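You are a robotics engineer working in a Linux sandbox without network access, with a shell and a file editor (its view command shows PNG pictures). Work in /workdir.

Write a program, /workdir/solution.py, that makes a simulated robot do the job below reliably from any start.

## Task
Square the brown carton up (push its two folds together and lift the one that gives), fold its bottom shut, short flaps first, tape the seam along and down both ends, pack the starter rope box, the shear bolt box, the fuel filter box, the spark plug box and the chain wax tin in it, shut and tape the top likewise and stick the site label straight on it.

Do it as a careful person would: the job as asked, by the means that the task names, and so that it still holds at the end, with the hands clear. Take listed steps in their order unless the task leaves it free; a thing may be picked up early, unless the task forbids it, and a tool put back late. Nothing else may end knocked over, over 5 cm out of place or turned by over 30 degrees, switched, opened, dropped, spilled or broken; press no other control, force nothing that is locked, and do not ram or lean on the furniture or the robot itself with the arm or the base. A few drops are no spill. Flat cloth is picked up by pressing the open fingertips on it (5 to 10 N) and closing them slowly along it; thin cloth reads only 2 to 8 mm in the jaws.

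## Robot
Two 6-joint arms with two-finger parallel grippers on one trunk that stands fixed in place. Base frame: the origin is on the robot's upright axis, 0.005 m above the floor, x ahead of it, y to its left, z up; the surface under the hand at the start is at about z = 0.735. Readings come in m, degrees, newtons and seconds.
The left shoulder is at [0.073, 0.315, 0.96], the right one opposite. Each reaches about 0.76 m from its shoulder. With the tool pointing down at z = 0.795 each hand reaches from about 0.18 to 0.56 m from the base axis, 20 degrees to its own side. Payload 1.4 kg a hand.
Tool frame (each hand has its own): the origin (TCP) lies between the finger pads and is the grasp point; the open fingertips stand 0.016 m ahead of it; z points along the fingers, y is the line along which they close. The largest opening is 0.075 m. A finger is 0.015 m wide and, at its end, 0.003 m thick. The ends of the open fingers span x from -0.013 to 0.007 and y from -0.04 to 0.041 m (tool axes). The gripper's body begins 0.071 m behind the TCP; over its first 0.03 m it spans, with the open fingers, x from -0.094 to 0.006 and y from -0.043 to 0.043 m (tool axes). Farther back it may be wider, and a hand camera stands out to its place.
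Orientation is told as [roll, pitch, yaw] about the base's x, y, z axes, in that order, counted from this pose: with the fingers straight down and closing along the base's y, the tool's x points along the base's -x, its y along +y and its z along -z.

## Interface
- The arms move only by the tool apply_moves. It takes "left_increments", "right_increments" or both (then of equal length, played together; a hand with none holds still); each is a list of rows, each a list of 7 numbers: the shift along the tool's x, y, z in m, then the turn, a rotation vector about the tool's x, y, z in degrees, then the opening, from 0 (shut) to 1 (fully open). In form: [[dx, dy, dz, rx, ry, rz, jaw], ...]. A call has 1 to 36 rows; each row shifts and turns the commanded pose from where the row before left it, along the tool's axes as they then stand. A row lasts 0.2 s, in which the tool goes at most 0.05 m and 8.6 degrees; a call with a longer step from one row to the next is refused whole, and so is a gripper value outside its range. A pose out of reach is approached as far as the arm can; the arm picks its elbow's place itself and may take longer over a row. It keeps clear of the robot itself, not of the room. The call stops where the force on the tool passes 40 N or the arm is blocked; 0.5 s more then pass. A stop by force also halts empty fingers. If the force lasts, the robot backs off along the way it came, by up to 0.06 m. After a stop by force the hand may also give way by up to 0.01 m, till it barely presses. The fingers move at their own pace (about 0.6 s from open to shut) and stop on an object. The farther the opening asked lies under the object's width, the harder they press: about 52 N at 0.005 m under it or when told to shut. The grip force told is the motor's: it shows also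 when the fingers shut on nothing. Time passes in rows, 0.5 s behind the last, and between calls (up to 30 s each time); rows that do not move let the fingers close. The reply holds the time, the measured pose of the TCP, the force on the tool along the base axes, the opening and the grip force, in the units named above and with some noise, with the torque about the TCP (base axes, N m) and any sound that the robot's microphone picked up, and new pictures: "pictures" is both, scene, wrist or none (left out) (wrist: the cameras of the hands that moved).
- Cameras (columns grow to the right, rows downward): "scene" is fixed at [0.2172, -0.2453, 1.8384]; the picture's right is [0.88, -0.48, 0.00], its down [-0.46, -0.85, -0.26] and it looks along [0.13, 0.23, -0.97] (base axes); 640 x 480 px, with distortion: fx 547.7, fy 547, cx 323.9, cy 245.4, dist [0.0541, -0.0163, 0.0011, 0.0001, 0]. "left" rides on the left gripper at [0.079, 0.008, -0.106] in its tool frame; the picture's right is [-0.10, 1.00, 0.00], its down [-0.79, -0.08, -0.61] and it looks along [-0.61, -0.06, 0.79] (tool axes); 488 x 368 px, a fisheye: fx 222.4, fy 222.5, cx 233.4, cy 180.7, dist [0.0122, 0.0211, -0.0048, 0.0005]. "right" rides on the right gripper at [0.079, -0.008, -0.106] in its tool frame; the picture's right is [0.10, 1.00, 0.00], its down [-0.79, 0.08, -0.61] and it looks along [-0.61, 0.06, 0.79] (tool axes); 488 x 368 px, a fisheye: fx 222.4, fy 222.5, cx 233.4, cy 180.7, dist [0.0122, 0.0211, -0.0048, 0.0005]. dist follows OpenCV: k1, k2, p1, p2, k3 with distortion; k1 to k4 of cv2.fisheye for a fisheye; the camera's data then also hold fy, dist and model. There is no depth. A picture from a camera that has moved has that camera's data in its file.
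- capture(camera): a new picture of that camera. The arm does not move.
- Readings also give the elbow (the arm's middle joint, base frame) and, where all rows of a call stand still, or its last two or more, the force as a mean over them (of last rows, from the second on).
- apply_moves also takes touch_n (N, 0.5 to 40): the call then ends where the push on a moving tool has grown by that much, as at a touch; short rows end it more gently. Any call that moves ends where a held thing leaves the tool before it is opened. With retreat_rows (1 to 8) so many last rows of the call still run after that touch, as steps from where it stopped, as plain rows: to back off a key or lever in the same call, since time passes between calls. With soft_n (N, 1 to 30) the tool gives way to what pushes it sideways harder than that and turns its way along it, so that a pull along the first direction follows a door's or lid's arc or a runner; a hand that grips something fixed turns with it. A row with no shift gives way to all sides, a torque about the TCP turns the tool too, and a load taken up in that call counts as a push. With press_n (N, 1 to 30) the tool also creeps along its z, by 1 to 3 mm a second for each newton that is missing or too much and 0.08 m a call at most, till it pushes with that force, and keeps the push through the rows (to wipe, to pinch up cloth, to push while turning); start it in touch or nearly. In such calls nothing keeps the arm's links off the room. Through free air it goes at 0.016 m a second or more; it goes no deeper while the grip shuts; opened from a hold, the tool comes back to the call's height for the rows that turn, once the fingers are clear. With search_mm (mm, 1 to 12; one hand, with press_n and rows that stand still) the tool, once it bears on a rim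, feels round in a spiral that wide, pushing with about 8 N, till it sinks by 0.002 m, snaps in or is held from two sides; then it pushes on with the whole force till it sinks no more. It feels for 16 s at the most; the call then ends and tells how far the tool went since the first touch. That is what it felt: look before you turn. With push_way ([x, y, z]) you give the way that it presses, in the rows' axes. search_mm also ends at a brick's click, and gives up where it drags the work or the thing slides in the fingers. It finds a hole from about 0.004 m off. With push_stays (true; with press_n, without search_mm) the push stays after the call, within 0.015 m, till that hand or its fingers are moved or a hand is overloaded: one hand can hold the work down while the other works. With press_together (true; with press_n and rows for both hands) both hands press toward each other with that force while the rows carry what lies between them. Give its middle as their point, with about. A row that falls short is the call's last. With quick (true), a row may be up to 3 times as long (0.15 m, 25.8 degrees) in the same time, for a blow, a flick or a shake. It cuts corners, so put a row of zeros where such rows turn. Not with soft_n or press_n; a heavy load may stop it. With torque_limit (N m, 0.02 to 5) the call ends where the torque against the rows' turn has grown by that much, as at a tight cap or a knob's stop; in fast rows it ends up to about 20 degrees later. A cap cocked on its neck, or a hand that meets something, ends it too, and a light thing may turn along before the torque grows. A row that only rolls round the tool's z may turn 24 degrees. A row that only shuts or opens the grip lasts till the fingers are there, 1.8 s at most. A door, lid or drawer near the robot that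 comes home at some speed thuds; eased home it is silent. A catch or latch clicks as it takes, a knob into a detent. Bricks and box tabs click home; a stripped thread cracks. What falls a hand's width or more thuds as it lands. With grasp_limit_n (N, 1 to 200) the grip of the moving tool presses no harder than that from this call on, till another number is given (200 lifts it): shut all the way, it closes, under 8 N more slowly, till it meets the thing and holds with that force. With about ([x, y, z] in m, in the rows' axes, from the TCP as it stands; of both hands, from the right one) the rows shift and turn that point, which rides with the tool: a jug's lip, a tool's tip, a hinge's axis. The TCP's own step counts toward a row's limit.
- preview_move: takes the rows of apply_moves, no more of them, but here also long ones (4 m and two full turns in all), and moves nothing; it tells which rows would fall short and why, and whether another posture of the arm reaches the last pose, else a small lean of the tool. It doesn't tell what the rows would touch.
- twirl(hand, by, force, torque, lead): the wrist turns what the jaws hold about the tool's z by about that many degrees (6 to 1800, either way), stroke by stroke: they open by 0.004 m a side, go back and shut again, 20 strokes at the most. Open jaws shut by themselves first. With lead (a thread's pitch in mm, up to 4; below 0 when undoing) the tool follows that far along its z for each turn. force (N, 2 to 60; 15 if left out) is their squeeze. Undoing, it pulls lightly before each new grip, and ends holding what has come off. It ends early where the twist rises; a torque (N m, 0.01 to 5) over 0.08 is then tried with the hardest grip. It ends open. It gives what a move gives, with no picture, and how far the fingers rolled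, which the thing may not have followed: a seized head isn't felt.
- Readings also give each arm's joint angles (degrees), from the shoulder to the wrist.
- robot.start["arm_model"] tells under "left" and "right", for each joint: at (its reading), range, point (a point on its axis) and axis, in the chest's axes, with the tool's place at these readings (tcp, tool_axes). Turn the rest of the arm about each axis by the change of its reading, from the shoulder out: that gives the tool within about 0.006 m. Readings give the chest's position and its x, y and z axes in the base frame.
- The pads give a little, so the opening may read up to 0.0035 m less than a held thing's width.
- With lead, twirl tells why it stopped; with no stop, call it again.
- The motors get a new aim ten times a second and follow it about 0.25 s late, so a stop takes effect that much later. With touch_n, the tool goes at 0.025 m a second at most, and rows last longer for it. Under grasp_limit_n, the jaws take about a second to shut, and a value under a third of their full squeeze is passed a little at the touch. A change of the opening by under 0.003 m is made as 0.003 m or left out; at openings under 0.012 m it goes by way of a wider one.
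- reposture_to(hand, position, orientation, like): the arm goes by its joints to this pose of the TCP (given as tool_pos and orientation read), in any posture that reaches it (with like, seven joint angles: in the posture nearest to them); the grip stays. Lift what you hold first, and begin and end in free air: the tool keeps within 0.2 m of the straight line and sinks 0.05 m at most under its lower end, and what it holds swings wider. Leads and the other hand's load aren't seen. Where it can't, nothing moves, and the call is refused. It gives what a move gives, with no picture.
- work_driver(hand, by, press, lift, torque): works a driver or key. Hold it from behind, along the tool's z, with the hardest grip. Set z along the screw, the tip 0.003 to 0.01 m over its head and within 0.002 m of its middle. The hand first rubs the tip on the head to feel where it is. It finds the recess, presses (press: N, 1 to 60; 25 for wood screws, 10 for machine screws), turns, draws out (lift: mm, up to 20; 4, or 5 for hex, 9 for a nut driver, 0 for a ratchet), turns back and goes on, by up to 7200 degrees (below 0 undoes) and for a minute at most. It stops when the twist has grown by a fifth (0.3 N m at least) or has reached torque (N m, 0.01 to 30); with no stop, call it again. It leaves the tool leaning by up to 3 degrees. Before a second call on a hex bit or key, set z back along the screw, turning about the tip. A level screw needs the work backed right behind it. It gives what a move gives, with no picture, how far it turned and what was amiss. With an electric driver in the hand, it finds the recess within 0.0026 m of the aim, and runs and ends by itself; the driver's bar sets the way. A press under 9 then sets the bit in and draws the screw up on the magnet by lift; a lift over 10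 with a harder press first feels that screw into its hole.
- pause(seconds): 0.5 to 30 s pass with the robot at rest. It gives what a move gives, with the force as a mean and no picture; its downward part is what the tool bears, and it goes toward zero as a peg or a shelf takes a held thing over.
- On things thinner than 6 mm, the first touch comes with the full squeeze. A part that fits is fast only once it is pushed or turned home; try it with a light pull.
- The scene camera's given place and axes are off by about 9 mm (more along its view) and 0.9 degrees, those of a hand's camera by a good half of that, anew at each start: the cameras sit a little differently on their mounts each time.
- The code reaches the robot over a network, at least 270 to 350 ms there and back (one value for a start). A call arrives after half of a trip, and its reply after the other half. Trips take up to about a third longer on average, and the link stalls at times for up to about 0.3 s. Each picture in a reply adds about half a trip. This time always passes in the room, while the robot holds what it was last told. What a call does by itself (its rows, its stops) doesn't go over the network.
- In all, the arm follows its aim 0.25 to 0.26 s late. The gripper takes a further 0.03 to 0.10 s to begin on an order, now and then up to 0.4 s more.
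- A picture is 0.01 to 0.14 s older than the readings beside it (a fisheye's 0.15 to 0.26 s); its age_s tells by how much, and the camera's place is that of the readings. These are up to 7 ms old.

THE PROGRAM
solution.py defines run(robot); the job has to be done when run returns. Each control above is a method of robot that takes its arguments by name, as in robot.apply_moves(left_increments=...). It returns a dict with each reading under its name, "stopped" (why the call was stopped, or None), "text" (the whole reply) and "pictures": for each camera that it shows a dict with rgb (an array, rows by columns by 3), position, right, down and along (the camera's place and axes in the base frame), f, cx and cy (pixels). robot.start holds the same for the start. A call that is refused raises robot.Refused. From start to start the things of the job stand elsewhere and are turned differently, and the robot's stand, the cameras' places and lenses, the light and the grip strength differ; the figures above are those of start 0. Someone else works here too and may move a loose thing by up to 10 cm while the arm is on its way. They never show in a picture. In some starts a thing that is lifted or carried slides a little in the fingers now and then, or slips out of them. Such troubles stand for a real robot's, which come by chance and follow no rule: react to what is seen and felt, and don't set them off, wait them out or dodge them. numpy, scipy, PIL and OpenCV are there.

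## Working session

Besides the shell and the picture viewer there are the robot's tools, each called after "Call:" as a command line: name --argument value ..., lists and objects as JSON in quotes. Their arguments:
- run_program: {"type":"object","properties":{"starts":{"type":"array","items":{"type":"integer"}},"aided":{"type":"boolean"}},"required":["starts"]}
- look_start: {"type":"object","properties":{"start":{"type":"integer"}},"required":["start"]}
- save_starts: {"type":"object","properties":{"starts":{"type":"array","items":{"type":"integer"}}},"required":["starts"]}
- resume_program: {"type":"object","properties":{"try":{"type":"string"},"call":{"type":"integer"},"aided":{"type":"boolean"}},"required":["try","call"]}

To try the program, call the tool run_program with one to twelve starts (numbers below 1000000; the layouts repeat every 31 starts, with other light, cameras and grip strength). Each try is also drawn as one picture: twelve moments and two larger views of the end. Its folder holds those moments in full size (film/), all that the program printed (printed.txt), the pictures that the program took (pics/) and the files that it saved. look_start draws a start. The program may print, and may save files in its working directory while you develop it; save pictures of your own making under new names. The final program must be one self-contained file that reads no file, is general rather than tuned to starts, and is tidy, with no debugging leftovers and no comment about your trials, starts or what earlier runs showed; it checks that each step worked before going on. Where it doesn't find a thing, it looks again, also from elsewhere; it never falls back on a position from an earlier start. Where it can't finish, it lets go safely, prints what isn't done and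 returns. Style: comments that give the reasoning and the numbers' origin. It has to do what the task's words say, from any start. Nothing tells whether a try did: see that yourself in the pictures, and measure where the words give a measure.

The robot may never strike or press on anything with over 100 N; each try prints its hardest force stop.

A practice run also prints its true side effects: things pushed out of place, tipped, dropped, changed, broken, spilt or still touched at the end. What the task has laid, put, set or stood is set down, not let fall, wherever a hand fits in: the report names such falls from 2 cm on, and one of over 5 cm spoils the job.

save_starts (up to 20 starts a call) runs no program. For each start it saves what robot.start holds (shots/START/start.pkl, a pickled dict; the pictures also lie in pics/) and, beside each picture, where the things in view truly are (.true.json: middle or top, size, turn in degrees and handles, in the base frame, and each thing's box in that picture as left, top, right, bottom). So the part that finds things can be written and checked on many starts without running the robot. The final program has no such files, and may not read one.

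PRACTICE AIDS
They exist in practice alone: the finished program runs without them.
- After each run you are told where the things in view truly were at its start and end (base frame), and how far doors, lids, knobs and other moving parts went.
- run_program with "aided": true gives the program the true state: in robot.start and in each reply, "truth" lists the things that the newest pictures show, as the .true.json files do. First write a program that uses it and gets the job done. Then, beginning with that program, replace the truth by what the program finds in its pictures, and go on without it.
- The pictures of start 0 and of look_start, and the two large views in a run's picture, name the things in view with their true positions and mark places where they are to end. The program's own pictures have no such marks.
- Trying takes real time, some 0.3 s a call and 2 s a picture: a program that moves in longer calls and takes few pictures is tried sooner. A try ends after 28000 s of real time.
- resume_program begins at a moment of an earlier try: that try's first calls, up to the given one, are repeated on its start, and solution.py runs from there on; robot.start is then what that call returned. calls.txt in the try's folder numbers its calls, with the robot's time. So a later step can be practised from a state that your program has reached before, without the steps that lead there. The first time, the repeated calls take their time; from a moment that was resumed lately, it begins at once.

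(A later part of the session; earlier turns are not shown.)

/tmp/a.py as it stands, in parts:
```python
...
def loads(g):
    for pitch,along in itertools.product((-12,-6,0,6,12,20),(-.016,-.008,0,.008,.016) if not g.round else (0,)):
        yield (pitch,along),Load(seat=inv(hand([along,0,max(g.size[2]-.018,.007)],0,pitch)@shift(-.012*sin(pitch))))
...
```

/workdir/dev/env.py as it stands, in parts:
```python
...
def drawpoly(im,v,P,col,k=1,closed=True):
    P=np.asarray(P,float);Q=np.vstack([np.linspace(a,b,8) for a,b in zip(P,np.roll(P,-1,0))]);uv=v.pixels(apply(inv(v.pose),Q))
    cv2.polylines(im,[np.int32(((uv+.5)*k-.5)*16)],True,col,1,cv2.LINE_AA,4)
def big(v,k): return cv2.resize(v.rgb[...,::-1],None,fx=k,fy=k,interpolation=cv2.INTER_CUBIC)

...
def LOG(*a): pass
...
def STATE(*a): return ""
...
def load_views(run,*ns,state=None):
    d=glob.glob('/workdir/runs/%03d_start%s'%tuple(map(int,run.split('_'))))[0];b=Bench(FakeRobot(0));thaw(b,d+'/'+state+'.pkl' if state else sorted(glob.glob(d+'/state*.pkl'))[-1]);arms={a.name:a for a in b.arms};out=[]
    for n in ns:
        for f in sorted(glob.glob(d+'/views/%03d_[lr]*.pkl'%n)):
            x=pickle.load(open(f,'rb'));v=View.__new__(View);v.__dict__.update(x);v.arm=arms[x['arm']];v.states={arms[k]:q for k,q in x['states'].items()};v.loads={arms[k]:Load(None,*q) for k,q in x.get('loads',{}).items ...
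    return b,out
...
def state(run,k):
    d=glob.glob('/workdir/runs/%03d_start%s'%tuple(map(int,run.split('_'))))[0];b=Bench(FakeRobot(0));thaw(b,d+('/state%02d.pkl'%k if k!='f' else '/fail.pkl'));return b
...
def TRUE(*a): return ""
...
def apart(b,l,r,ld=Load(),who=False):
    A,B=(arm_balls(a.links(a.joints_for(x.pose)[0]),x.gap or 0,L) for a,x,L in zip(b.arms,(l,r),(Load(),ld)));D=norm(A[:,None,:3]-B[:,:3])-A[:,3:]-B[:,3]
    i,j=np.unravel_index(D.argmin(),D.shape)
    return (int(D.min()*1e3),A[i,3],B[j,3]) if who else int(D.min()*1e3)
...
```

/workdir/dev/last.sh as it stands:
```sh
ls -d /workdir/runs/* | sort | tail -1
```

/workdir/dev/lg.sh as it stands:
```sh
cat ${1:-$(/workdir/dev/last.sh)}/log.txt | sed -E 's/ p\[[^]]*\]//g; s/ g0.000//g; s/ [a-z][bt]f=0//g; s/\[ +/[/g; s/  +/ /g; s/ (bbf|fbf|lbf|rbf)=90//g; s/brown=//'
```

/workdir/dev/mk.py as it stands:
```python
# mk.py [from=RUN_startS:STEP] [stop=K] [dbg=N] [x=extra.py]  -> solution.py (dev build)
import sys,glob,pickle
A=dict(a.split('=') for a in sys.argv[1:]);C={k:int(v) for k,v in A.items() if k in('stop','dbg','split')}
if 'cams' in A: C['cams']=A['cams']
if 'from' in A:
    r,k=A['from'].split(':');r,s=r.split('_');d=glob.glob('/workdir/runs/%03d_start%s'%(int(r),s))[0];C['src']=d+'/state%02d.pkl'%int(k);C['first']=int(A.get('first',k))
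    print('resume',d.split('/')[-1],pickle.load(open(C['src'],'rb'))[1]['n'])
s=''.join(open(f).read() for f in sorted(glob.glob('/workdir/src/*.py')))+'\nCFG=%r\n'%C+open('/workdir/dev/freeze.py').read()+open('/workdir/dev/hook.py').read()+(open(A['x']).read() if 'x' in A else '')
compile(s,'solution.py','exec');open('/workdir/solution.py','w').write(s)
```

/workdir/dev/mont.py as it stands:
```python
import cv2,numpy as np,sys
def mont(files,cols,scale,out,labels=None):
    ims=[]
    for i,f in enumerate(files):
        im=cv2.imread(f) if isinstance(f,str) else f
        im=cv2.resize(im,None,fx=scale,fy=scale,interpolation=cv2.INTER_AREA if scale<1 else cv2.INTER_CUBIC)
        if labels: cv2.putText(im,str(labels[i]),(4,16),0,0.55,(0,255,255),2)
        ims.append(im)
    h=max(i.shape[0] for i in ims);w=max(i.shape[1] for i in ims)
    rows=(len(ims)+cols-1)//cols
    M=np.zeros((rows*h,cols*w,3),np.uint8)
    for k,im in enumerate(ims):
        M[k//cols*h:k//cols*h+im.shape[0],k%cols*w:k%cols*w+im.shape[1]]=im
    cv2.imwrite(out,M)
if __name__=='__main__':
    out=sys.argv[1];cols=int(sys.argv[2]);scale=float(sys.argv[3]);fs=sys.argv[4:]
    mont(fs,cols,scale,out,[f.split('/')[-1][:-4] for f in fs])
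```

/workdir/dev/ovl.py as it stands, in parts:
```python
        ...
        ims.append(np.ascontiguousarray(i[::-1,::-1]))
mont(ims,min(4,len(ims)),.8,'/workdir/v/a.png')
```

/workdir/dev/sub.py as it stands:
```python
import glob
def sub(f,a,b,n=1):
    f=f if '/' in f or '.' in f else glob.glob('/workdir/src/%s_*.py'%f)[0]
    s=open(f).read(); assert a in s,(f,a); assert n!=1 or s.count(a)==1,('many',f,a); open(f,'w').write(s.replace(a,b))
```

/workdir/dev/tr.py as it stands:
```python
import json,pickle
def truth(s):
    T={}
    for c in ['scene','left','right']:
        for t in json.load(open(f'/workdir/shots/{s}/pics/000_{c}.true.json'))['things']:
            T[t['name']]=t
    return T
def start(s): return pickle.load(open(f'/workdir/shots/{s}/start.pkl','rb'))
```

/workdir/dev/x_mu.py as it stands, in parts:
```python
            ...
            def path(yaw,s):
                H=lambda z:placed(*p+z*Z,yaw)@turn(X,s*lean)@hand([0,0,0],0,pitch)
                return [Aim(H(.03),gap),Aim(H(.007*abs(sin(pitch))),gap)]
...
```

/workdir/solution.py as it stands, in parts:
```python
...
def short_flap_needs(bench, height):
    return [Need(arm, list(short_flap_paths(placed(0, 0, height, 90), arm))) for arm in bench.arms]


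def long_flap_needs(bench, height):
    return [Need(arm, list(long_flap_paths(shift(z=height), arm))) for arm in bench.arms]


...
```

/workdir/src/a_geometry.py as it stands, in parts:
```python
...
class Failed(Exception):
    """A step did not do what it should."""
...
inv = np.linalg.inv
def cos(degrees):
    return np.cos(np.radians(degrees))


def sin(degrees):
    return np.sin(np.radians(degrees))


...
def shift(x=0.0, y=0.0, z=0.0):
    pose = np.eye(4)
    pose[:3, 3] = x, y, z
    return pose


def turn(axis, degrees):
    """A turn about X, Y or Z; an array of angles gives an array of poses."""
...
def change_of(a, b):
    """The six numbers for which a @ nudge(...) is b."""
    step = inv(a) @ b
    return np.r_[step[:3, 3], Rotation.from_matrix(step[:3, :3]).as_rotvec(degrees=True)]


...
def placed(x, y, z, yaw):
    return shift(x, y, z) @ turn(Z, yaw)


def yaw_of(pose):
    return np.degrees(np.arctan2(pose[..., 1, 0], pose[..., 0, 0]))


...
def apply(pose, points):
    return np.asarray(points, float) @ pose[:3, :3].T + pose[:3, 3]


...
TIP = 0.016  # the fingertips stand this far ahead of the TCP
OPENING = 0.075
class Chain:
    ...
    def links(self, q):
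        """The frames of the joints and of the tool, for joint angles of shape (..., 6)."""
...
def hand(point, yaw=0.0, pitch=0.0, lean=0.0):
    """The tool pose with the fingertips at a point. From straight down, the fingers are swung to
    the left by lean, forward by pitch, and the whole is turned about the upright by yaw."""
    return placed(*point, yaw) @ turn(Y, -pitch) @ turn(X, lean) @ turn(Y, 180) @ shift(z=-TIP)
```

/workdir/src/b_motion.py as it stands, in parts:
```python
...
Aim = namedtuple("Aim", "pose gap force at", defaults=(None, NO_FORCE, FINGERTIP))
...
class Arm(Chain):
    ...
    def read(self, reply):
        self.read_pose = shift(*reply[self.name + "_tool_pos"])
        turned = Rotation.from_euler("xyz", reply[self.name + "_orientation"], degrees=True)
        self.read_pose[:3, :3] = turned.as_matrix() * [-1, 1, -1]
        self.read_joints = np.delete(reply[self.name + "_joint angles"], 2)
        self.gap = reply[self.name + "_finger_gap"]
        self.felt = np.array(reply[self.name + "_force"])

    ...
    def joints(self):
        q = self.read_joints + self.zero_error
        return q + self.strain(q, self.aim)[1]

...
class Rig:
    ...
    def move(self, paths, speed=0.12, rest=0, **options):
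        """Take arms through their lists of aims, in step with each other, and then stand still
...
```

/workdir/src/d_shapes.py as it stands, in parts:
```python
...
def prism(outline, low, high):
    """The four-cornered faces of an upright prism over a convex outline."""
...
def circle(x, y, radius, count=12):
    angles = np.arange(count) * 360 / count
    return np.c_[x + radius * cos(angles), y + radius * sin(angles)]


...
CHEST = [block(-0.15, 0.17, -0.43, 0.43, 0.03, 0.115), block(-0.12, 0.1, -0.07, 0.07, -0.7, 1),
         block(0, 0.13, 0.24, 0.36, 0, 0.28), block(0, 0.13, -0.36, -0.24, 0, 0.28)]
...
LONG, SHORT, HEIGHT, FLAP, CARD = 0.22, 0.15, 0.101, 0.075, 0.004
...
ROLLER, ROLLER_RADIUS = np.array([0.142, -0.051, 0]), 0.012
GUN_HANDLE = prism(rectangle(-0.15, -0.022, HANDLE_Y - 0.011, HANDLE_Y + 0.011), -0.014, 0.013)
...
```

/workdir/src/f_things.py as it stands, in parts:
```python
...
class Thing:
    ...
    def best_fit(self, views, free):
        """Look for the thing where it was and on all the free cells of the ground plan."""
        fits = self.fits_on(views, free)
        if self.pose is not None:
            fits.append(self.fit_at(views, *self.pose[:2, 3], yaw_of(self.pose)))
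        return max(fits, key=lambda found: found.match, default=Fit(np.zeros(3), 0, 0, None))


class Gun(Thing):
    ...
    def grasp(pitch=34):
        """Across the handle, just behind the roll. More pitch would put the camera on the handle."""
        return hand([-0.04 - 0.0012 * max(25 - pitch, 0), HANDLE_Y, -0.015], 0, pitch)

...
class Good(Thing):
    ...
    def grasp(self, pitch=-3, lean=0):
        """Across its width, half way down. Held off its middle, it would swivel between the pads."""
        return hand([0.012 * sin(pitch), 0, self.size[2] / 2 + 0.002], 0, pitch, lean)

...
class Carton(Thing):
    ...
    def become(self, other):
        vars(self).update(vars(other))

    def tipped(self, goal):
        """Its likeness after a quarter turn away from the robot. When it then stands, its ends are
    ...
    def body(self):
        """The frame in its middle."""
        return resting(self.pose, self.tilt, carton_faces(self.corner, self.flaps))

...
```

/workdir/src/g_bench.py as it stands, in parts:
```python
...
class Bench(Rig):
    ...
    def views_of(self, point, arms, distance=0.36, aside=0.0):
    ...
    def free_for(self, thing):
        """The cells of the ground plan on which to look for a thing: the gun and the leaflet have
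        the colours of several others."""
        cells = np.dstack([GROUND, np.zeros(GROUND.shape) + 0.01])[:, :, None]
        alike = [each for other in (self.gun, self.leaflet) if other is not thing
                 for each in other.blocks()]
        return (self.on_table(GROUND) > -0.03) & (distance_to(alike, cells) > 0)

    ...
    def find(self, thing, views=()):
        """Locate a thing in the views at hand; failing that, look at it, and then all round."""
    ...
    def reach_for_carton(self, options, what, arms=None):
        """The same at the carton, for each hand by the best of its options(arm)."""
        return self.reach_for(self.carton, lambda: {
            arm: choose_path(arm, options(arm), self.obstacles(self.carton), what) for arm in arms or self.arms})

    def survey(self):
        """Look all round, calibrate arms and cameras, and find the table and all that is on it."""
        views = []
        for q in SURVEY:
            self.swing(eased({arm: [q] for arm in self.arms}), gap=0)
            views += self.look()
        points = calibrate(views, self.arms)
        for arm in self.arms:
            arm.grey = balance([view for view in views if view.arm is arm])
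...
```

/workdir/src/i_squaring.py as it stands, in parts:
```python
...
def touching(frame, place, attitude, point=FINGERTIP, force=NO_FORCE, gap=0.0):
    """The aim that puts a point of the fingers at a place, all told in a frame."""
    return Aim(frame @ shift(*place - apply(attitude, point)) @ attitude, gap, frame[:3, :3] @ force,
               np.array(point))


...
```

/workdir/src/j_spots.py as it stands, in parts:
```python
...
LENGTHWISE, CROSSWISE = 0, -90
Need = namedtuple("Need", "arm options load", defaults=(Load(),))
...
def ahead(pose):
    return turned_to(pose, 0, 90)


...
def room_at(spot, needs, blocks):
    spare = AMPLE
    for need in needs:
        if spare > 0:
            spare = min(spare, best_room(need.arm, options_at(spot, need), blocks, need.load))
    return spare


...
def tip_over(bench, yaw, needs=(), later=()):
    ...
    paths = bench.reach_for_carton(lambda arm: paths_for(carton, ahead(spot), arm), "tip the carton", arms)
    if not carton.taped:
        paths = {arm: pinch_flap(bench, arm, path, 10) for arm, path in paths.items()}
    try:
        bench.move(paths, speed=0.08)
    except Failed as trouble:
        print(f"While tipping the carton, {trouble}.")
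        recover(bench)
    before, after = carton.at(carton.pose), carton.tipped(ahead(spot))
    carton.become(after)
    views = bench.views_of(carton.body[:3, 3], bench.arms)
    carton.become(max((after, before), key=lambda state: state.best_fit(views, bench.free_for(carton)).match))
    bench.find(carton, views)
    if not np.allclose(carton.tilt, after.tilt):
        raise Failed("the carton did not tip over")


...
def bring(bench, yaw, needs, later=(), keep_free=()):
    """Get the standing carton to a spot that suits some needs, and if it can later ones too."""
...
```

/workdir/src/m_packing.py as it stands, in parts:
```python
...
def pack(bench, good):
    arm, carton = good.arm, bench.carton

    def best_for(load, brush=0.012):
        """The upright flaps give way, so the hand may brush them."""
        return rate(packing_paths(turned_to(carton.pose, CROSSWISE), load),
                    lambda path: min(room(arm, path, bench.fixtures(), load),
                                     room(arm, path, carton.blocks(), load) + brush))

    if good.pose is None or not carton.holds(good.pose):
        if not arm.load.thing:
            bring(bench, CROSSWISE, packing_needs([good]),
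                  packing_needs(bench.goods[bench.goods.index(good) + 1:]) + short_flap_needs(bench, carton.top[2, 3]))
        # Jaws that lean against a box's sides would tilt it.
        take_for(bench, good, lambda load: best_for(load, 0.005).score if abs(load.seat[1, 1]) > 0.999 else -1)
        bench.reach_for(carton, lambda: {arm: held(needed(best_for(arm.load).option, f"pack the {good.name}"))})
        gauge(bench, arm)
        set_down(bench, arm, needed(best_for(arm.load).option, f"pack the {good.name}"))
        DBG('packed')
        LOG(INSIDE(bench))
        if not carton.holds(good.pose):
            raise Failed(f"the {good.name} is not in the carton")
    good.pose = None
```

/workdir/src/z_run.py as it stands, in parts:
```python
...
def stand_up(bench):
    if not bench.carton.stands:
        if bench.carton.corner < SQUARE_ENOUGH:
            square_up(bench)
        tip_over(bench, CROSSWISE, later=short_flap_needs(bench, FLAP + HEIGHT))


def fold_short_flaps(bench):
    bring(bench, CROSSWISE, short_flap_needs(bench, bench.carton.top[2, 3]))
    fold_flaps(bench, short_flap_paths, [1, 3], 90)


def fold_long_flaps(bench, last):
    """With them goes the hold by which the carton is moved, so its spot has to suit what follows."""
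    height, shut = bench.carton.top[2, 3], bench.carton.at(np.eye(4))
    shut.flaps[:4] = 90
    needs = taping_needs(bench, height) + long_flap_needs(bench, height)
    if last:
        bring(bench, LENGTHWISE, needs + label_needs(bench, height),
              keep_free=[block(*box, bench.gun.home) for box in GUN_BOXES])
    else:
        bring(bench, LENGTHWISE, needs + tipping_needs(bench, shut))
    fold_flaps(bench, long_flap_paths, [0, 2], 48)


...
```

```bash
cd /workdir
cat > src/k_flaps.py <<'E'


# ---------------------------------------------------------------- folding the flaps

WAY_BACK = 6  # so many of a path's last aims let the flap rise again
HALF_FOLDED = 48  # where a flap comes to rest that has been pushed level


def hinge_of(top, flap, arm):
    """The frame in the hinge of a flap that is on an arm's side; odd ones are short."""
    return top @ (shift(0, arm.side * LONG / 2, -CARD) if flap % 2 else shift(y=arm.side * SHORT / 2))


def astride(hinge, arm, place, push, pitch, lean, gap):
    """Open jaws that push inward and down with the outer pad; the fingers' shells would slip."""
    return touching(hinge, place * [1, arm.side, 1], turn(X, -arm.side * lean) @ hand(0 * Z, 0, pitch),
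                    [0.006, arm.side * gap / 2, TIP], [0, -arm.side * push[0], -push[1]], gap)


def fold_stages(flap):
    """The flap's angle, the push (a crease takes about 1.8 N m a metre), and how far the fingertip
    is out and up from where it pushes."""
    push = 4.5 if flap % 2 else 7
    return [(0, 0, 0.012, 0.06), (0, 0, 0.012, 0), (0, 0, 0, 0), (4, push / 2, 0, 0),
            *((angle, push, 0, 0) for angle in range(15, 91, 15)), (91, 1.3 * push, 0, 0),
            (75, push / 3, 0, 0), (60, 0, 0, 0), (45, 0, 0, 0), (35, 0, 0.004, 0), (25, 0, 0.012, 0),
            (15, 0, 0.012, 0.06)]


def folding_paths(top, flap, arm):
    for pitch, lean in itertools.product((15, 28, 3), (30, 40)):
        yield abs(pitch - 15) / 1e4 + (lean - 30) / 3000, [
            astride(hinge_of(top, flap, arm), arm, apply(turn(X, angle), [0, CARD + out, 0.056]) + up * Z,
                    (push * cos(angle), push * sin(max(angle, 20))), pitch, lean, 0.04)
            for angle, push, out, up in fold_stages(flap)]


def backing_paths(top, flap, arm, folded):
    """The other hand takes the push: low on its own flap, or on the wall once that flap is folded."""
    height, rise, gap, leans = (-0.014, 1, OPENING, (45, 55)) if folded else (0.02, 1.5, 0.05, (15, 24))
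    for pitch, lean in itertools.product((15, 28, 3), leans):
        yield abs(pitch - 15) / 1e4 + (lean - leans[0]) / 3000, [
            astride(hinge_of(top, flap, arm), arm, np.array([0, CARD + out, height + rise * up]),
                    (push * cos(angle), 0), pitch, lean, gap) for angle, push, out, up in fold_stages(flap)]


def overfolding_paths(top, arm):
    """Bent right down into the carton, the short flaps spring back to level. The fingers are shut
    and have their straight side toward the hinge."""
    for yaw in (90, 82, 74):
        def at(angle, force, out=0.0):
            pitch = np.interp(angle, [61, 90, 140, 155], [46, 36, 23, 16])
            flap = hinge_of(top, 1, arm) @ turn(X, arm.side * angle)
            tip = apply(flap, [0, arm.side * (CARD + out + 0.0075 * abs(cos(pitch + angle))), 0.054])
            return Aim(hand(tip, yaw_of(top) - arm.side * yaw, pitch), 0, -arm.side * force * flap[:3, 1])
        yield (90 - yaw) / 3000, [
            at(35, 0, 0.06), at(42, 0), at(55, 2), *(at(angle, 4.5) for angle in (70, 85, 100, 120, 140, 155)),
            at(140, 1), at(120, 0), at(100, 0), at(75, 0), at(50, 0, 0.03), at(35, 0, 0.06)]


def flap_needs(bench, height, short):
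    """The left flap goes first."""
    top = placed(0, 0, height, 90 * short)
    return [Need(arm, list(paths)) for arm in bench.arms for paths in
            [folding_paths(top, short, arm), backing_paths(top, short, arm, arm is bench.left),
             overfolding_paths(top, arm)][:2 + short]]


def push_flaps(bench, paths_for, flaps, angle):
    """Follow paths after which some flaps should rest at an angle. Held down for some seconds, a
    crease springs back less."""
    carton = bench.carton
    paths = bench.reach_for_carton(paths_for, "fold the flaps")
    bench.move({arm: path[:-WAY_BACK] for arm, path in paths.items()}, speed=0.055, rest=25)
    LOG('  folded', STATE(bench), TRUE())
    bench.move({arm: path[-WAY_BACK:] for arm, path in paths.items()}, speed=0.06)
    folded = carton.at(carton.pose)
    folded.flaps[flaps] = angle
    if not bench.carton_became(folded):
        raise Failed("a flap did not go down")


def fold_flaps(bench):
    """Push the flaps on both sides level, one after the other: pushed at once, only the weaker of
    them would give. Returns their numbers."""
    carton = bench.carton
    flaps = [(round(yaw_of(inv(carton.pose) @ ahead(carton.pose)) / 90) + 1 + arm.side) % 4 for arm in bench.arms]
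    for worker, flap in zip(bench.arms, flaps):
        def paths_for(arm):
            top = ahead(carton.top)
            return (folding_paths(top, flap, arm) if arm is worker else
                    backing_paths(top, flap, arm, carton.flaps[flap ^ 2] > HALF_FOLDED / 2))
        if carton.flaps[flap] < HALF_FOLDED - 12:
            push_flaps(bench, paths_for, flap, HALF_FOLDED)
    return flaps
E
cat > /tmp/e.py <<'E'
exec(open('/workdir/dev/sub.py').read())
sub('j','''    before, after = carton.at(carton.pose), carton.tipped(ahead(spot))
    carton.become(after)
    views = bench.views_of(carton.body[:3, 3], bench.arms)
    carton.become(max((after, before), key=lambda state: state.best_fit(views, bench.free_for(carton)).match))
    bench.find(carton, views)
    if not np.allclose(carton.tilt, after.tilt):
''','''    if not bench.carton_became(carton.tipped(ahead(spot))):
''')
sub('g','''    def survey(self):''','''    def carton_became(self, after):
        """Find the carton, and tell whether it looks more as it should after some work than before."""
        carton, before = self.carton, self.carton.at(self.carton.pose)
        carton.become(after)
        views = self.views_of(carton.body[:3, 3], self.arms)
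        new, old = (state.best_fit(views, self.free_for(carton)).match for state in (after, before))
        LOG('  became', new, old)
        if new < old - 0.02:
            carton.become(before)
        self.find(carton, views)
        return new >= old - 0.02

    def survey(self):''')
sub('z','''later=short_flap_needs(bench, FLAP + HEIGHT))''','''later=flap_needs(bench, FLAP + HEIGHT, True))''')
sub('z','''    bring(bench, CROSSWISE, short_flap_needs(bench, bench.carton.top[2, 3]))
    fold_flaps(bench, short_flap_paths, [1, 3], 90)
''','''    bring(bench, CROSSWISE, flap_needs(bench, bench.carton.top[2, 3], True))
    push_flaps(bench, lambda arm: overfolding_paths(ahead(bench.carton.top), arm), fold_flaps(bench), 92)
''')
sub('z','long_flap_needs(bench, height)','flap_needs(bench, height, False)')
sub('z','fold_flaps(bench, long_flap_paths, [0, 2], 48)','fold_flaps(bench)')
sub('m','short_flap_needs(bench, carton.top[2, 3])','flap_needs(bench, carton.top[2, 3], True)')
E
python3 /tmp/e.py; cat > /tmp/t1.py <<'E'
exec(open('/workdir/dev/env.py').read())
b=state('100_29',3);L,R=b.arms
for short in (1,0):
  top=placed(.4,0,.176,0)
  for w,h,folded in ((L,R,False),(R,L,True)):
    A=next(folding_paths(top,short,w))[1];B=next(backing_paths(top,short,h,folded))[1]
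    print(short,folded,[apart(b,*((x,y) if w is L else (y,x))) for x,y in zip(A,B)])
for short,yaw in ((1,-90),(0,15)):
 for h in (.176,.107):
  N=flap_needs(b,h,short);print(short,h)
  for x in np.arange(.28,.55,.04):
    print('%.2f'%x,' '.join('%-7s'%''.join('#' if room_at(placed(x,y,0,yaw),[n],CHEST)>.005 else '.' for n in N) for y in np.arange(.15,-.26,-.05)))
E
python3 /tmp/t1.py
```

```text
1 False [160, 154, 131, 127, 117, 105, 96, 86, 78, 76, 76, 78, 86, 96, 108, 130, 145]
1 True [161, 161, 138, 134, 124, 109, 95, 83, 76, 75, 75, 76, 83, 95, 112, 137, 147]
0 False [90, 87, 65, 61, 51, 39, 27, 17, 10, 9, 9, 10, 17, 27, 42, 64, 76]
0 True [94, 94, 73, 69, 60, 46, 31, 17, 6, 10, 10, 6, 17, 31, 48, 72, 81]
1 0.176
0.28 ##.###  ######  ######  ######  ######  ######  #####.  ###.#.  ###... 
0.32 ######  ######  ######  ######  ######  ######  ######  #####.  ##.##. 
0.36 ######  ######  ######  ######  ######  ######  ######  #####.  ##.##. 
0.40 ######  ######  ######  ######  ######  ######  ######  ##.##.  ##.##. 
0.44 ######  ######  ######  ######  ######  ######  ##.###  ##.##.  ##.##. 
0.48 #####.  ######  ######  ######  ######  ##.###  ##.###  ##.##.  .#.##. 
0.52 ##.#..  #####.  #####.  ##.###  ##.###  ##.###  ##.##.  .#.##.  .#.##. 
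1 0.107
0.28 ######  ######  ######  ######  ######  ######  ######  #####.  #####. 
0.32 ######  ######  ######  ######  ######  ######  ######  ######  #####. 
0.36 ######  ######  ######  ######  ######  ######  ######  ######  ##.##. 
0.40 ######  ######  ######  ######  ######  ######  ######  ##.###  ##.### 
0.44 ######  ######  ######  ######  ######  ######  ######  ##.###  ##.### 
0.48 #####.  ######  ######  ######  ######  ######  ##.###  ##.###  ##.##. 
0.52 #####.  #####.  ######  ######  ##.###  ##.###  ##.###  ##.###  .#.##. 
0 0.176
0.28 #.##    ####    ####    ####    ####    ####    ##.#    ##.#    ##..   
0.32 ####    ####    ####    ####    ####    ####    ####    ####    ##.#   
0.36 ####    ####    ####    ####    ####    ####    ####    ####    ####   
0.40 ####    ####    ####    ####    ####    ####    ####    ####    ####   
0.44 ###.    ####    ####    ####    ####    ####    ####    ####    ##.#   
0.48 ##..    ###.    ####    ####    ####    ####    ####    ####    .#.#   
0.52 ##..    ##..    ##..    ###.    ###.    ####    ##.#    .#.#    .#..   
0 0.107
0.28 ..##    ####    ####    ####    ####    ####    ####    ####    ####   
0.32 ####    ####    ####    ####    ####    ####    ####    ####    ####   
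0.36 ####    ####    ####    ####    ####    ####    ####    ####    ####   
0.40 ####    ####    ####    ####    ####    ####    ####    ####    ####   
0.44 ####    ####    ####    ####    ####    ####    ####    ####    ####   
0.48 ####    ####    ####    ####    ####    ####    ####    ####    ####   
0.52 ###.    ###.    ####    ####    ####    ####    ####    ####    .###   
```

```bash
cd /workdir && cat > /tmp/e.py <<'E'
exec(open('/workdir/dev/sub.py').read())
sub('k','pitch, lean, 0.04)','pitch, lean, 0.036)')
sub('k','(45, 55)) if folded else (0.02, 1.5, 0.05, (15, 24))','(48, 57)) if folded else (0.02, 1.5, 0.05, (20, 28))')
E
python3 /tmp/e.py; python3 dev/mk.py from=100_29:3 stop=8; sh dev/lg.sh runs/099_start3 | cut -c1-200
```

```text
resume 100_start29 48
== 0 look round #0 t=0 cpu=0
== 1 square the carton up #18 t=47 cpu=11
 slide [0. 0. -0.]
 park tape gun
 fit #20 tape gun [0.519 -0.342] [18] m0.62 491 d[-3 0 0] 
 take tape gun |r e[0 0 -1] 0d F[0 -1 2] g21
 down |r e[-2 0 2] 0d F[2 -1 -3] g21
 fit #27 tape gun [0.656 -0.425] [-13] m0.75 465 d[3 2 0] 
 fit #29 carton [0.452 -0.102] [-60 2 0 0 1 1] m0.98 962 d[-2 1 0] [0.422, -0.038] -60
gave True 14 |l e[0 2 -3] 1d F[-5 8 10] g0 |r e[-13 4 -8] 3d F[4 -8 2] g70
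 fit #38 carton NO [0.471 -0.134] [-60 107 0 0 1 1] m0.17 692 d[8 -16 0] lw=6 [0.415, -0.029] -61
 fit #38 carton [0.449 -0.091] [-61 5 1 0 1 0] m0.89 1161 d[-14 27 -1] lw=6 [0.415, -0.029] -61
 FAILED #38 the carton does not stay square
 fit #42 carton [0.446 -0.091] [-61 5 1 1 1 0] m0.81 814 d[-3 0 0] lw=6 [0.415, -0.029] -61
 fit #46 carton NO [0.46 -0.128] [-39 73 1 0 1 0] m0.09 657 d[3 -23 22] lw=6 [0.415, -0.029] -61
 fit #46 carton [0.449 -0.091] [-61 4 1 1 1 0] m0.87 1088 d[-8 15 0] lw=6 [0.415, -0.029] -61
 FAILED #46 the carton does not stay square
 slide [0. -0. 0.]
 park fuel filter box
 fit #50 fuel filter box [0.424 0.145] [44] m1.00 337 d[1 -2 1] 
 take fuel filter box |l e[7 9 19] 4d F[0 0 1] g61
 FAILED #52 the grasp missed the fuel filter box
 fit #56 fuel filter box [0.424 0.144] [44] m1.00 337 d[0 -1 0] 
 take fuel filter box |l e[8 9 18] 4d F[0 -1 1] g61
 FAILED #58 the grasp missed the fuel filter box
 fit #62 fuel filter box [0.423 0.144] [44] m1.00 336 d[0 0 0] 
 take fuel filter box |l e[6 8 18] 4d F[0 0 1] g61
 FAILED #64 the grasp missed the fuel filter box
 fit #68 fuel filter box [0.423 0.144] [44] m1.00 337 d[0 0 0] 
 take fuel filter box |l e[8 9 18] 4d F[1 -1 2] g61
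 FAILED #70 the grasp missed the fuel filter box
 slide [0. -0. 0.]
 park fuel filter box
 fit #76 fuel filter box [0.423 0.144] [44] m1.00 337 d[0 0 0] 
 take fuel filter box |l e[8 9 17] 4d F[1 0 1] g61
 FAILED #78 the grasp missed the fuel filter box
 !! #80 {'right hand out of reach, approached as far as the arm can': 'row 6 (row 6: joint 4 at its end (1 is at the shoulder); short by 0.003 m and 2.0 degrees)'} |l e[4 9 17] 5d F[3 -3 0] g61 |r e[-
 FAILED #81 a move ended early (out of reach)
move:316 <- _mv:2404 <- recover:1424 <- persist:1403 <- make_way:1765 <- make_room:1662 <- square_up:1701 <- persist:1401 <- run:2439
 > fail #84 t=230 |l e[2 9 18] 4d F[2 -1 0] g61 |r e[-1 2 1] 0d F[0 0 -2] g69 lw=6 [0.415, -0.029] -61
```

Call:
resume_program --try "100_start29" --call 48 --aided true

```text
start 29: the program ran to its end; ended at 570 s after 122 calls; force stops 0; side effects: none; picture: runs/103_start29/film.png
truly, at the start (base frame, m): brown carton middle [0.372, -0.087, 0.75], turned -88.0 degrees; starter rope box middle [0.488, 0.338, 0.76], turned -155.0 degrees; brown carton inside top [0.327, -0.088, 0.826], turned -88.0 degrees; shear bolt box middle [0.358, 0.243, 0.763], turned -155.0 degrees; fuel filter box middle [0.391, 0.119, 0.767], turned -26.0 degrees; spark plug box middle [0.298, 0.126, 0.761], turned -99.0 degrees; chain wax tin middle [0.219, -0.616, 0.765], turned -48.0 degrees; site label middle [0.538, 0.153, 0.823], turned -97.0 degrees; brown carton front bottom flap middle [0.283, -0.089, 0.75], turned to 0.0 degrees (shut 90.0, open 0.0); brown carton left bottom flap middle [0.286, -0.054, 0.756], turned to 0.0 degrees (shut 90.0, open 0.0); brown carton back bottom flap middle [0.288, -0.239, 0.759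], turned to 0.0 degrees (shut 90.0, open 0.0); brown carton left wall middle [0.371, -0.052, 0.756], turned to 2.0 degrees (shut 90.0, open 0.0); brown carton back wall middle [0.376, -0.236, 0.759], turned to 178.0 degrees (shut 90.0, open 0.0); brown carton front top flap middle [0.461, -0.084, 0.75], turned to 0.0 degrees (shut 90.0, open 0.0); brown carton left top flap middle [0.456, -0.049, 0.756], turned to 0.0 degrees (shut 90.0, open 0.0); brown carton back top flap middle [0.465, -0.234, 0.759], turned to 0.0 degrees (shut 90.0, open 0.0)
truly, at the end (base frame, m): brown carton middle [0.283, 0.003, 0.874], turned -178.0 degrees; starter rope box middle [0.488, 0.338, 0.76], turned -155.0 degrees; brown carton inside top [0.286, -0.074, 0.919], turned -178.0 degrees; shear bolt box middle [0.358, 0.243, 0.763], turned -155.0 degrees; fuel filter box middle [0.345, 0.344, 0.767], turned 45.0 degrees; spark plug box middle [0.298, 0.126, 0.761], turned -99.0 degrees; chain wax tin middle [0.219, -0.616, 0.765], turned -48.0 degrees; site label middle [0.538, 0.153, 0.823], turned -97.0 degrees; red tape gun middle [0.495, -0.368, 0.777], turned -45.0 degrees; brown carton front bottom flap middle [0.284, -0.035, 0.925], turned to 90.4 degrees (shut 90.0, open 0.0); brown carton left bottom flap middle [0.357, -0.071, 0.914], turned to 100.0 degrees (shut 90.0, open 0.0); brown carton right bottom flap middle [0.209, -0.078, 0.915], turned to 98.4 degrees (shut 90.0, open 0.0); brown carton back bottom flap middle [0.281, -0.113, 0.925], turned to 90.4 degrees (shut 90.0, open 0.0); brown carton left wall middle [0.395, -0.071, 0.874], turned to 87.7 degrees (shut 90.0, open 0.0); brown carton front top flap middle [0.283, 0.002, 0.785], turned to 1.1 degrees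 (shut 90.0, open 0.0); brown carton left top flap middle [0.395, -0.071, 0.789], turned to 0.0 degrees (shut 90.0, open 0.0)
truly, parts that move: brown carton front bottom flap turns from 90 (shut) to 0 (open) degrees: 0 at the start, -1.5 to 91 on the way, 90.4 at the end; brown carton left bottom flap turns from 90 (shut) to 0 (open) degrees: 0 at the start, 0 to 166.1 on the way, 100 at the end; brown carton back bottom flap turns from 90 (shut) to 0 (open) degrees: 0 at the start, -0.3 to 90.9 on the way, 90.4 at the end; brown carton left wall turns from 90 (shut) to 0 (open) degrees: 2 at the start, 2 to 92.5 on the way, 87.7 at the end; brown carton back wall turns from 90 (shut) to 0 (open) degrees: 178 at the start, 87.5 to 178 on the way, 92.3 at the end; brown carton front top flap turns from 90 (shut) to 0 (open) degrees: 0 at the start, 0 to 1.4 on the way, 1.1 at the end; brown carton left top flap turns from 90 (shut) to 0 (open) degrees: 0 at the start, 0 to 0 on the way, 0 at the end; brown carton back top flap turns from 90 (shut) to 0 (open) degrees: 0 at the start, 0 to 1.3 on the way, 1.3 at the end
Once more, since a flap did not go down.
Once more, since a flap did not go down.
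Once more, since the carton is nowhere to be seen.
Once more, since the carton is not where the hands expect it.
Once more, since there is no room to take the tape gun.
FAIL there is no room to take the tape gun
```

```bash
cd /workdir && sh dev/lg.sh | cut -c1-200
```

```text
== 3 fold the bottom's short flaps #48 t=0 cpu=0
 spot [0.304 -0.098] -96 0.015 here
 fit #50 carton [0.303 -0.093] [-96 84 1 0 2 -1] m0.71 1171 d[-1 5 0] lw=83 [0.233, -0.075] -96
 folded |l e[-1 5 -9] 2d F[2 -1 4] g35 |r e[-2 -2 -3] 1d F[0 1 1] g50 lbf=100 lw=87 [0.23, -0.078] -96
 became 0.8446 0.7948
 fit #55 carton [0.301 -0.095] [-97 88 1 -1 0 59] m0.84 1235 d[-2 -1 -1] lbf=58 lw=87 [0.23, -0.078] -97
 fit #57 carton [0.299 -0.092] [-97 87 -1 -1 0 60] m0.69 1317 d[-2 3 0] lbf=58 lw=87 [0.23, -0.078] -97
 folded |l e[-2 2 -4] 1d F[-1 1 1] g74 |r e[2 -2 0] 1d F[-1 -1 8] g35 lbf=58 lw=87 rbf=88 [0.231, -0.078] -97
 became 0.8109 0.8346
 fit #62 carton [0.3 -0.089] [-97 86 -1 -1 -1 60] m0.83 981 d[0 3 0] lbf=58 lw=87 rbf=51 [0.23, -0.077] -97
 FAILED #62 a flap did not go down
 spot [0.3 -0.089] -96 0.015 here
 fit #66 carton [0.3 -0.09] [-97 88 -2 0 0 61] m0.55 1376 d[1 -2 -1] lbf=58 lw=87 rbf=51 [0.23, -0.077] -97
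 folded |l e[-1 0 -2] 1d F[-1 -1 1] g74 |r e[-8 -5 -11] 3d F[0 -1 3] g35 lbf=58 lw=87 rbf=99 [0.225, -0.093] -96
 became 0.85 0.8255
 fit #71 carton [0.296 -0.103] [-97 86 -1 59 -1 61] m0.85 992 d[-4 -13 1] lbf=58 lw=87 rbf=58 [0.227, -0.091] -97
 fit #73 carton [0.296 -0.105] [-97 86 0 58 -2 59] m0.63 1145 d[0 -1 0] lbf=58 lw=87 rbf=58 [0.227, -0.091] -97
 folded |l e[-2 10 -2] 2d F[-3 0 0] g0 |r e[-7 -7 -4] 3d F[-2 1 0] g0 lbf=162 lw=87 rbf=159 [0.227, -0.091] -97
 became 0.8221 0.8673
 fit #78 carton [0.298 -0.104] [-97 86 -1 67 -1 62] m0.87 1594 d[1 0 0] lbf=97 lw=87 rbf=95 [0.227, -0.091] -97
 FAILED #78 a flap did not go down
 spot [0.298 -0.104] -96 0.0148 here
 fit #82 carton [0.297 -0.105] [-97 86 0 58 -2 75] m0.64 1243 d[-1 0 0] lbf=97 lw=87 rbf=95 [0.227, -0.091] -97
 folded |l e[-2 13 -3] 3d F[-3 0 0] g0 |r e[-10 -9 -4] 3d F[-2 1 0] g0 lbf=166 lw=87 rbf=163 [0.227, -0.091] -97
 became 0.8491 0.8491
 fit #87 carton [0.298 -0.105] [-97 87 -1 93 -1 95] m0.85 1617 d[1 -1 0] lbf=103 lw=87 rbf=103 [0.227, -0.091] -97
== 4 fold the bottom's long flaps #87 t=310 cpu=11
 spot [0.42 -0.05] 12 0.0143 
 fit #90 carton [0.298 -0.105] [-96 85 -2 94 -1 100] m0.72 1272 d[0 0 0] lbf=103 lw=87 rbf=103 [0.227, -0.091] -97
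 > astride #92 t=326 |l e[1 0 0] 1d F[-2 0 -1] g0 |r e[-1 1 -1] 0d F[0 0 0] g40 lbf=103 lw=87 rbf=103 [0.227, -0.091] -97
 > pinched #94 t=330 |l e[1 0 0] 1d F[-3 1 -2] g0 |r e[-1 2 -1] 0d F[0 1 0] g2 lbf=103 lw=87 rbf=103 [0.226, -0.091] -96
 fit #96 carton [0.412 -0.05 ] [-167 88 -1 94 -1 107] m0.64 1494 d[-9 -3 1] lbf=101 lw=87 rbf=101 [0.404, 0.029] -167
 spot [0.412 -0.05 ] 13 0.01225 here
 fit #98 carton [0.41 -0.048] [-168 88 0 101 -1 106] m0.75 1128 d[-2 2 -1] lbf=101 lw=87 rbf=101 [0.404, 0.029] -167
 folded |l e[2 2 0] 1d F[0 0 12] g35 |r e[-2 -1 -3] 1d F[0 1 1] g49 lbf=101 lw=87 rbf=101 [0.404, 0.031] -167
 became 0.7636 0.6208
 fit #103 carton [0.411 -0.048] [-167 87 53 101 1 106] m0.76 1277 d[1 0 1] fbf=52 lbf=101 rbf=99 [0.403, 0.029] -167
 fit #105 carton [0.409 -0.047] [-168 88 54 101 0 105] m0.63 1041 d[-1 1 -1] fbf=52 lbf=101 lw=87 rbf=99 [0.403, 0.029] -167
 folded |l e[1 2 -3] 0d F[-1 -1 1] g74 |r e[-1 0 -1] 1d F[1 0 12] g35 fbf=52 lbf=101 lw=87 rbf=99 [0.402, 0.031] -168
 became 0.794 0.6206
 fit #110 carton [0.41 -0.045] [-167 87 54 101 54 105] m0.77 1134 d[1 2 1] bbf=52 fbf=52 lbf=100 rbf=99 [0.403, 0.032] -167
== 5 tape the bottom #110 t=394 cpu=19
 fit #112 tape gun [0.394 -0.497] [-3] m0.85 528 d[1 0 0] 
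 take tape gun |r e[-3 4 -2] 0d F[0 0 2] g21
 fit #117 carton [0.41 -0.045] [-167 88 54 107 52 102] m0.82 1100 d[0 0 0] bbf=52 fbf=52 lbf=100 lw=87 rbf=99 [0.403, 0.032] -167
 gauge #118 tape gun [3.373 -5.604 5.305] 0.6388 227.7 [2.27 2.417 1.311]
 shut (12, 48, 8) |l e[0 0 2] 0d F[1 0 20] g34 fbf=91 lbf=100 rbf=102 [0.399, 0.028] -169
 start 0 False |r e[-1 4 -3] 0d F[2 1 -4] g21
 far_wall 1 False |r e[-3 1 -5] 1d F[6 1 0] g21
 onto_top 1 False |r e[6 1 0] 1d F[2 1 1] g21
 first_part 0 False |r e[53 -7 -1] 9d F[9 3 5] g21
 along 0 False |r e[58 -33 18] 12d F[12 1 6] g22
 round_edge 0 False |r e[63 3 84] 17d F[2 2 -1] g21
 near_wall 0 False |r e[42 -4 34] 9d F[-1 -1 -2] g21
 cut 0 False |r e[27 4 17] 6d F[1 1 -6] g21
 fit #131 carton NO [0.383 -0.023] [-163 83 90 90 90 90] m0.07 599 d[-27 22 4] lbf=100 lw=87 rbf=98 [0.257, 0.002] -178
 fit #131 carton NO [0.257 -0.084] [-180 73 90 90 90 90] m0.33 845 d[-153 -39 -13] lbf=100 lw=87 rbf=98 [0.257, 0.002] -178
 fit #133 carton NO [0.461 -0.085] [-148 91 90 90 90 90] m0.02 540 d[51 -40 19] lbf=100 lw=87 rbf=98 [0.256, 0.002] -178
 fit #133 carton NO [0.252 -0.095] [-196 61 90 90 90 90] m0.33 539 d[-158 -49 -29] lbf=100 lw=87 rbf=98 [0.256, 0.002] -178
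 fit #135 carton NO [0.417 -0.06 ] [-151 95 90 90 90 90] m0.11 576 d[7 -14 17] lbf=100 lw=87 rbf=98 [0.256, 0.002] -178
 fit #135 carton NO [0.27 -0.094] [-178 63 90 90 90 90] m0.26 578 d[-140 -49 -11] lbf=100 lw=87 rbf=98 [0.256, 0.002] -178
 fit #143 carton NO [0.431 -0.142] [-191 78 90 90 90 90] m0.10 956 d[21 -97 -24] lbf=100 lw=87 rbf=98 [0.256, 0.003] -178
 fit #143 carton NO [0.257 -0.093] [-194 60 90 90 90 90] m0.29 704 d[-153 -47 -27] lbf=100 lw=87 rbf=98 [0.256, 0.003] -178
 FAILED #143 the carton is nowhere to be seen
 fit #148 carton NO [0.438 -0.062] [-172 121 90 90 90 90] m0.12 723 d[27 -17 -5] lbf=100 lw=87 rbf=98 [0.283, 0.003] -178
 fit #148 carton NO [0.438 -0.062] [-172 121 90 90 90 90] m0.12 723 d[27 -17 -5] lbf=100 lw=87 rbf=98 [0.283, 0.003] -178
 fit #148 carton NO [0.285 -0.077] [-179 81 90 90 90 90] m0.33 614 d[-125 -32 -12] lbf=100 lw=87 rbf=98 [0.283, 0.003] -178
 fit #150 carton NO [0.382 -0.04 ] [-158 58 90 90 90 90] m0.22 734 d[-28 5 9] lbf=100 lw=87 rbf=98 [0.283, 0.003] -178
 fit #150 carton [0.275 -0.076] [-178 87 90 90 90 90] m0.88 676 d[-135 -31 -11] lbf=100 lw=87 rbf=98 [0.283, 0.003] -178
 FAILED #150 the carton is not where the hands expect it
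 regrasp tape gun
 down |r e[-2 2 2] 0d F[0 0 -1] g21
 fit #156 tape gun [0.493 -0.371] [-45] m0.83 378 d[6 -6 -1] 
 FAILED #156 there is no room to take the tape gun
 regrasp tape gun
 fit #160 tape gun [0.491 -0.371] [-45] m0.73 588 d[-2 1 0] 
 take tape gun |r e[-2 3 -1] 0d F[0 1 1] g21
 down |r e[-2 2 1] 0d F[1 0 -2] g21
 fit #167 tape gun [0.491 -0.366] [-44] m0.72 504 d[4 0 0] 
 FAILED #167 there is no room to take the tape gun
needed:1156 <- <lambda>:1470 <- reach_for:1349 <- take:1469 <- take_for:1560 <- tape_seam:2143 <- persist:1416 <- run:2490
 > fail #170 t=569 |l e[1 2 -2] 0d F[-2 0 -1] g74 |r e[-1 3 -1] 0d F[-1 0 -1] g41 lbf=100 lw=87 rbf=98 [0.283, 0.003] -178
```

```bash
cd /workdir && cat > /tmp/t2.py <<'E'
exec(open('/workdir/dev/env.py').read())
b,V=load_views('103_29',118,117,state='state05');v=V[0];ld=v.loads[v.arm];P=v.arm.links(v.joints(v.arm))[-1]
print(change_of(inv(Gun.grasp()),ld.seat))
k=2;ims=[]
def draw(im,v,pose,col):
    for F in (GUN_HANDLE,prism(circle(0.039,0.0075,0.054,24),-.025,.024)[:24],prism(circle(*ROLLER[:2],.012),-.025,.025)[:12]):
        for f in apply(pose,F): drawpoly(im,v,f,col,k)
for w in (V[0],V[1]):
  im=big(w,k);ims.append(im.copy());draw(im,w,P@ld.seat,(255,255,0));ims.append(im)
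mont([i[::-1,::-1][:560,150:900].copy() for i in ims],2,1,'/workdir/v/a.png',list('abcd'))
E
python3 /tmp/t2.py
```

```text
[ 0.003 -0.004  0.002 -0.191 -0.102  0.02 ]
```

View /workdir/v/a.png

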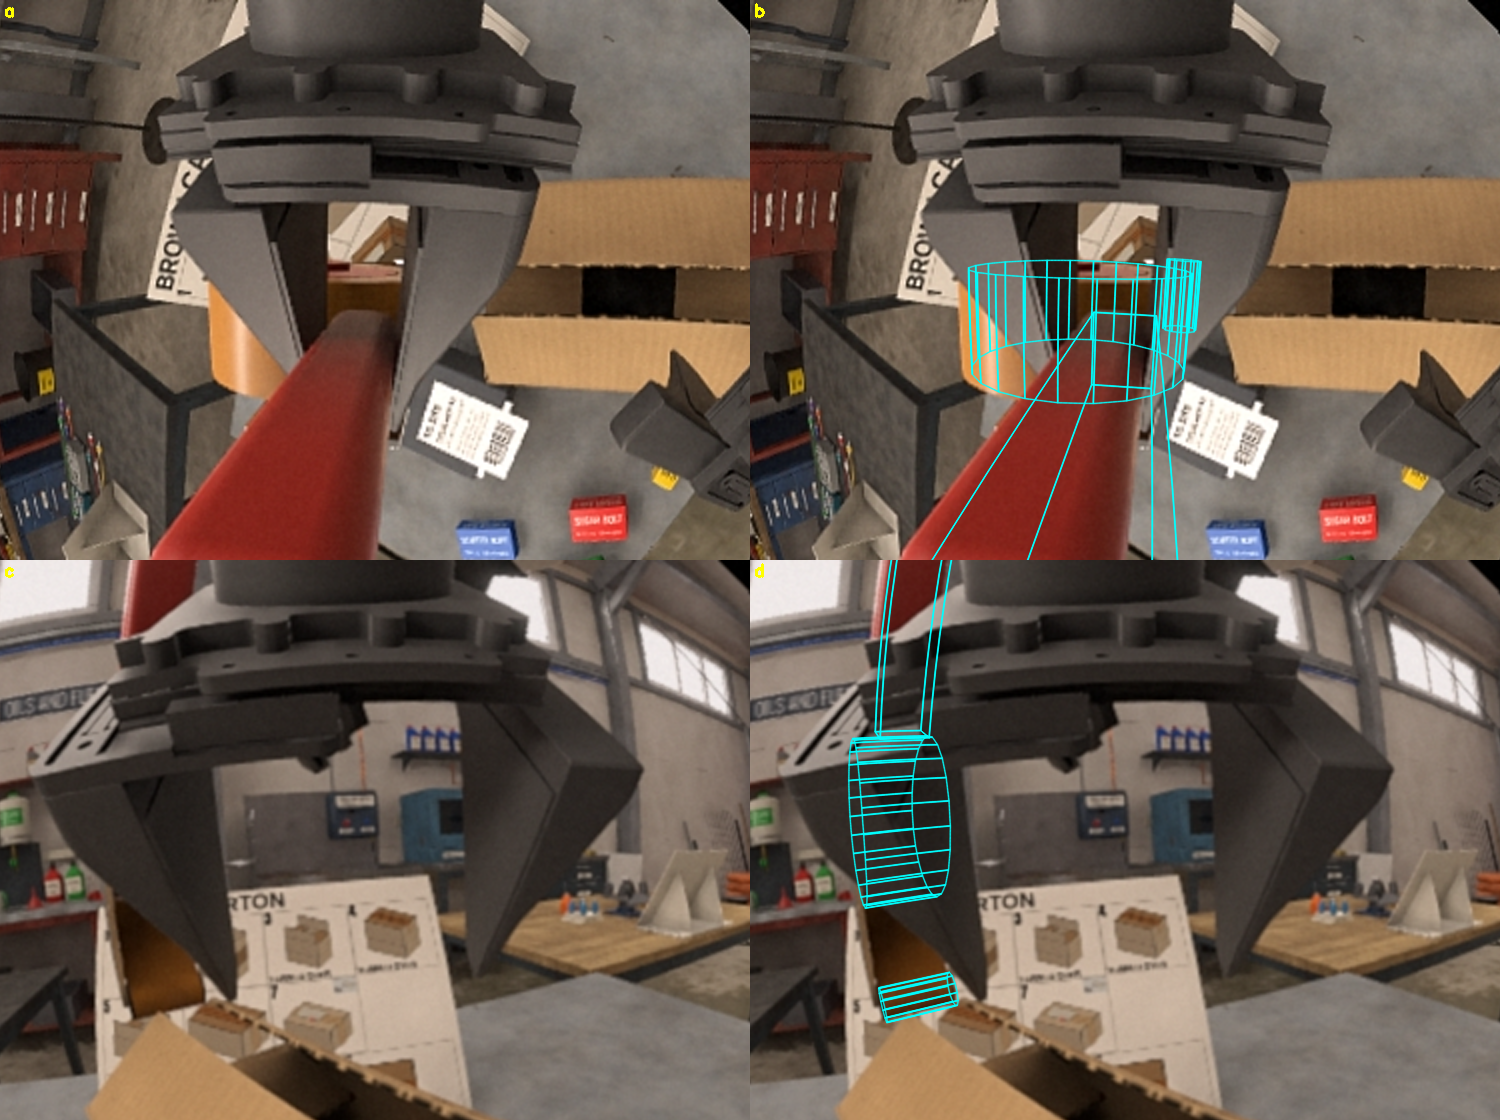

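```bash
cd /workdir && cat > /tmp/t2.py <<'E'
exec(open('/workdir/dev/env.py').read())
b,V=load_views('103_29',131,133,135,148,150,152,state='state05')
ims=[];lab=[]
for v in V:
    if v.arm is b.left or v.n==131: ims.append(v.rgb[::-1,::-1,::-1].copy());lab.append('%d%s'%(v.n,v.arm.name[0]))
mont(ims[:6],3,1,'/workdir/v/a.png',lab)
E
python3 /tmp/t2.py; grep -H "gauge.*gun" runs/*/log.txt | cut -c1-150
```

```text
runs/082_start20/log.txt:  gauge #85 tape gun [ 4.12  -5.232  1.436] 0.6455 196.4 [0.971 1.697 1.029]
runs/082_start20/log.txt:  gauge #224 tape gun [ 3.909 -4.907  1.414] 0.4915 254.9 [1.082 1.71  1.082]
runs/082_start20/log.txt:  gauge #233 tape gun [ 5.356 -1.82   4.116] 0.4592 296.6 [1.205 1.881 0.726]
runs/082_start20/log.txt:  gauge #241 tape gun [ 5.337 -1.868  3.993] 0.4185 284.5 [1.198 1.625 0.702]
runs/082_start20/log.txt:  gauge #249 tape gun [ 3.805 -4.95   1.462] 0.5062 247.6 [1.081 1.714 1.077]
runs/103_start29/log.txt:  gauge #118 tape gun [ 3.373 -5.604  5.305] 0.6388 227.7 [2.27  2.417 1.311]
```

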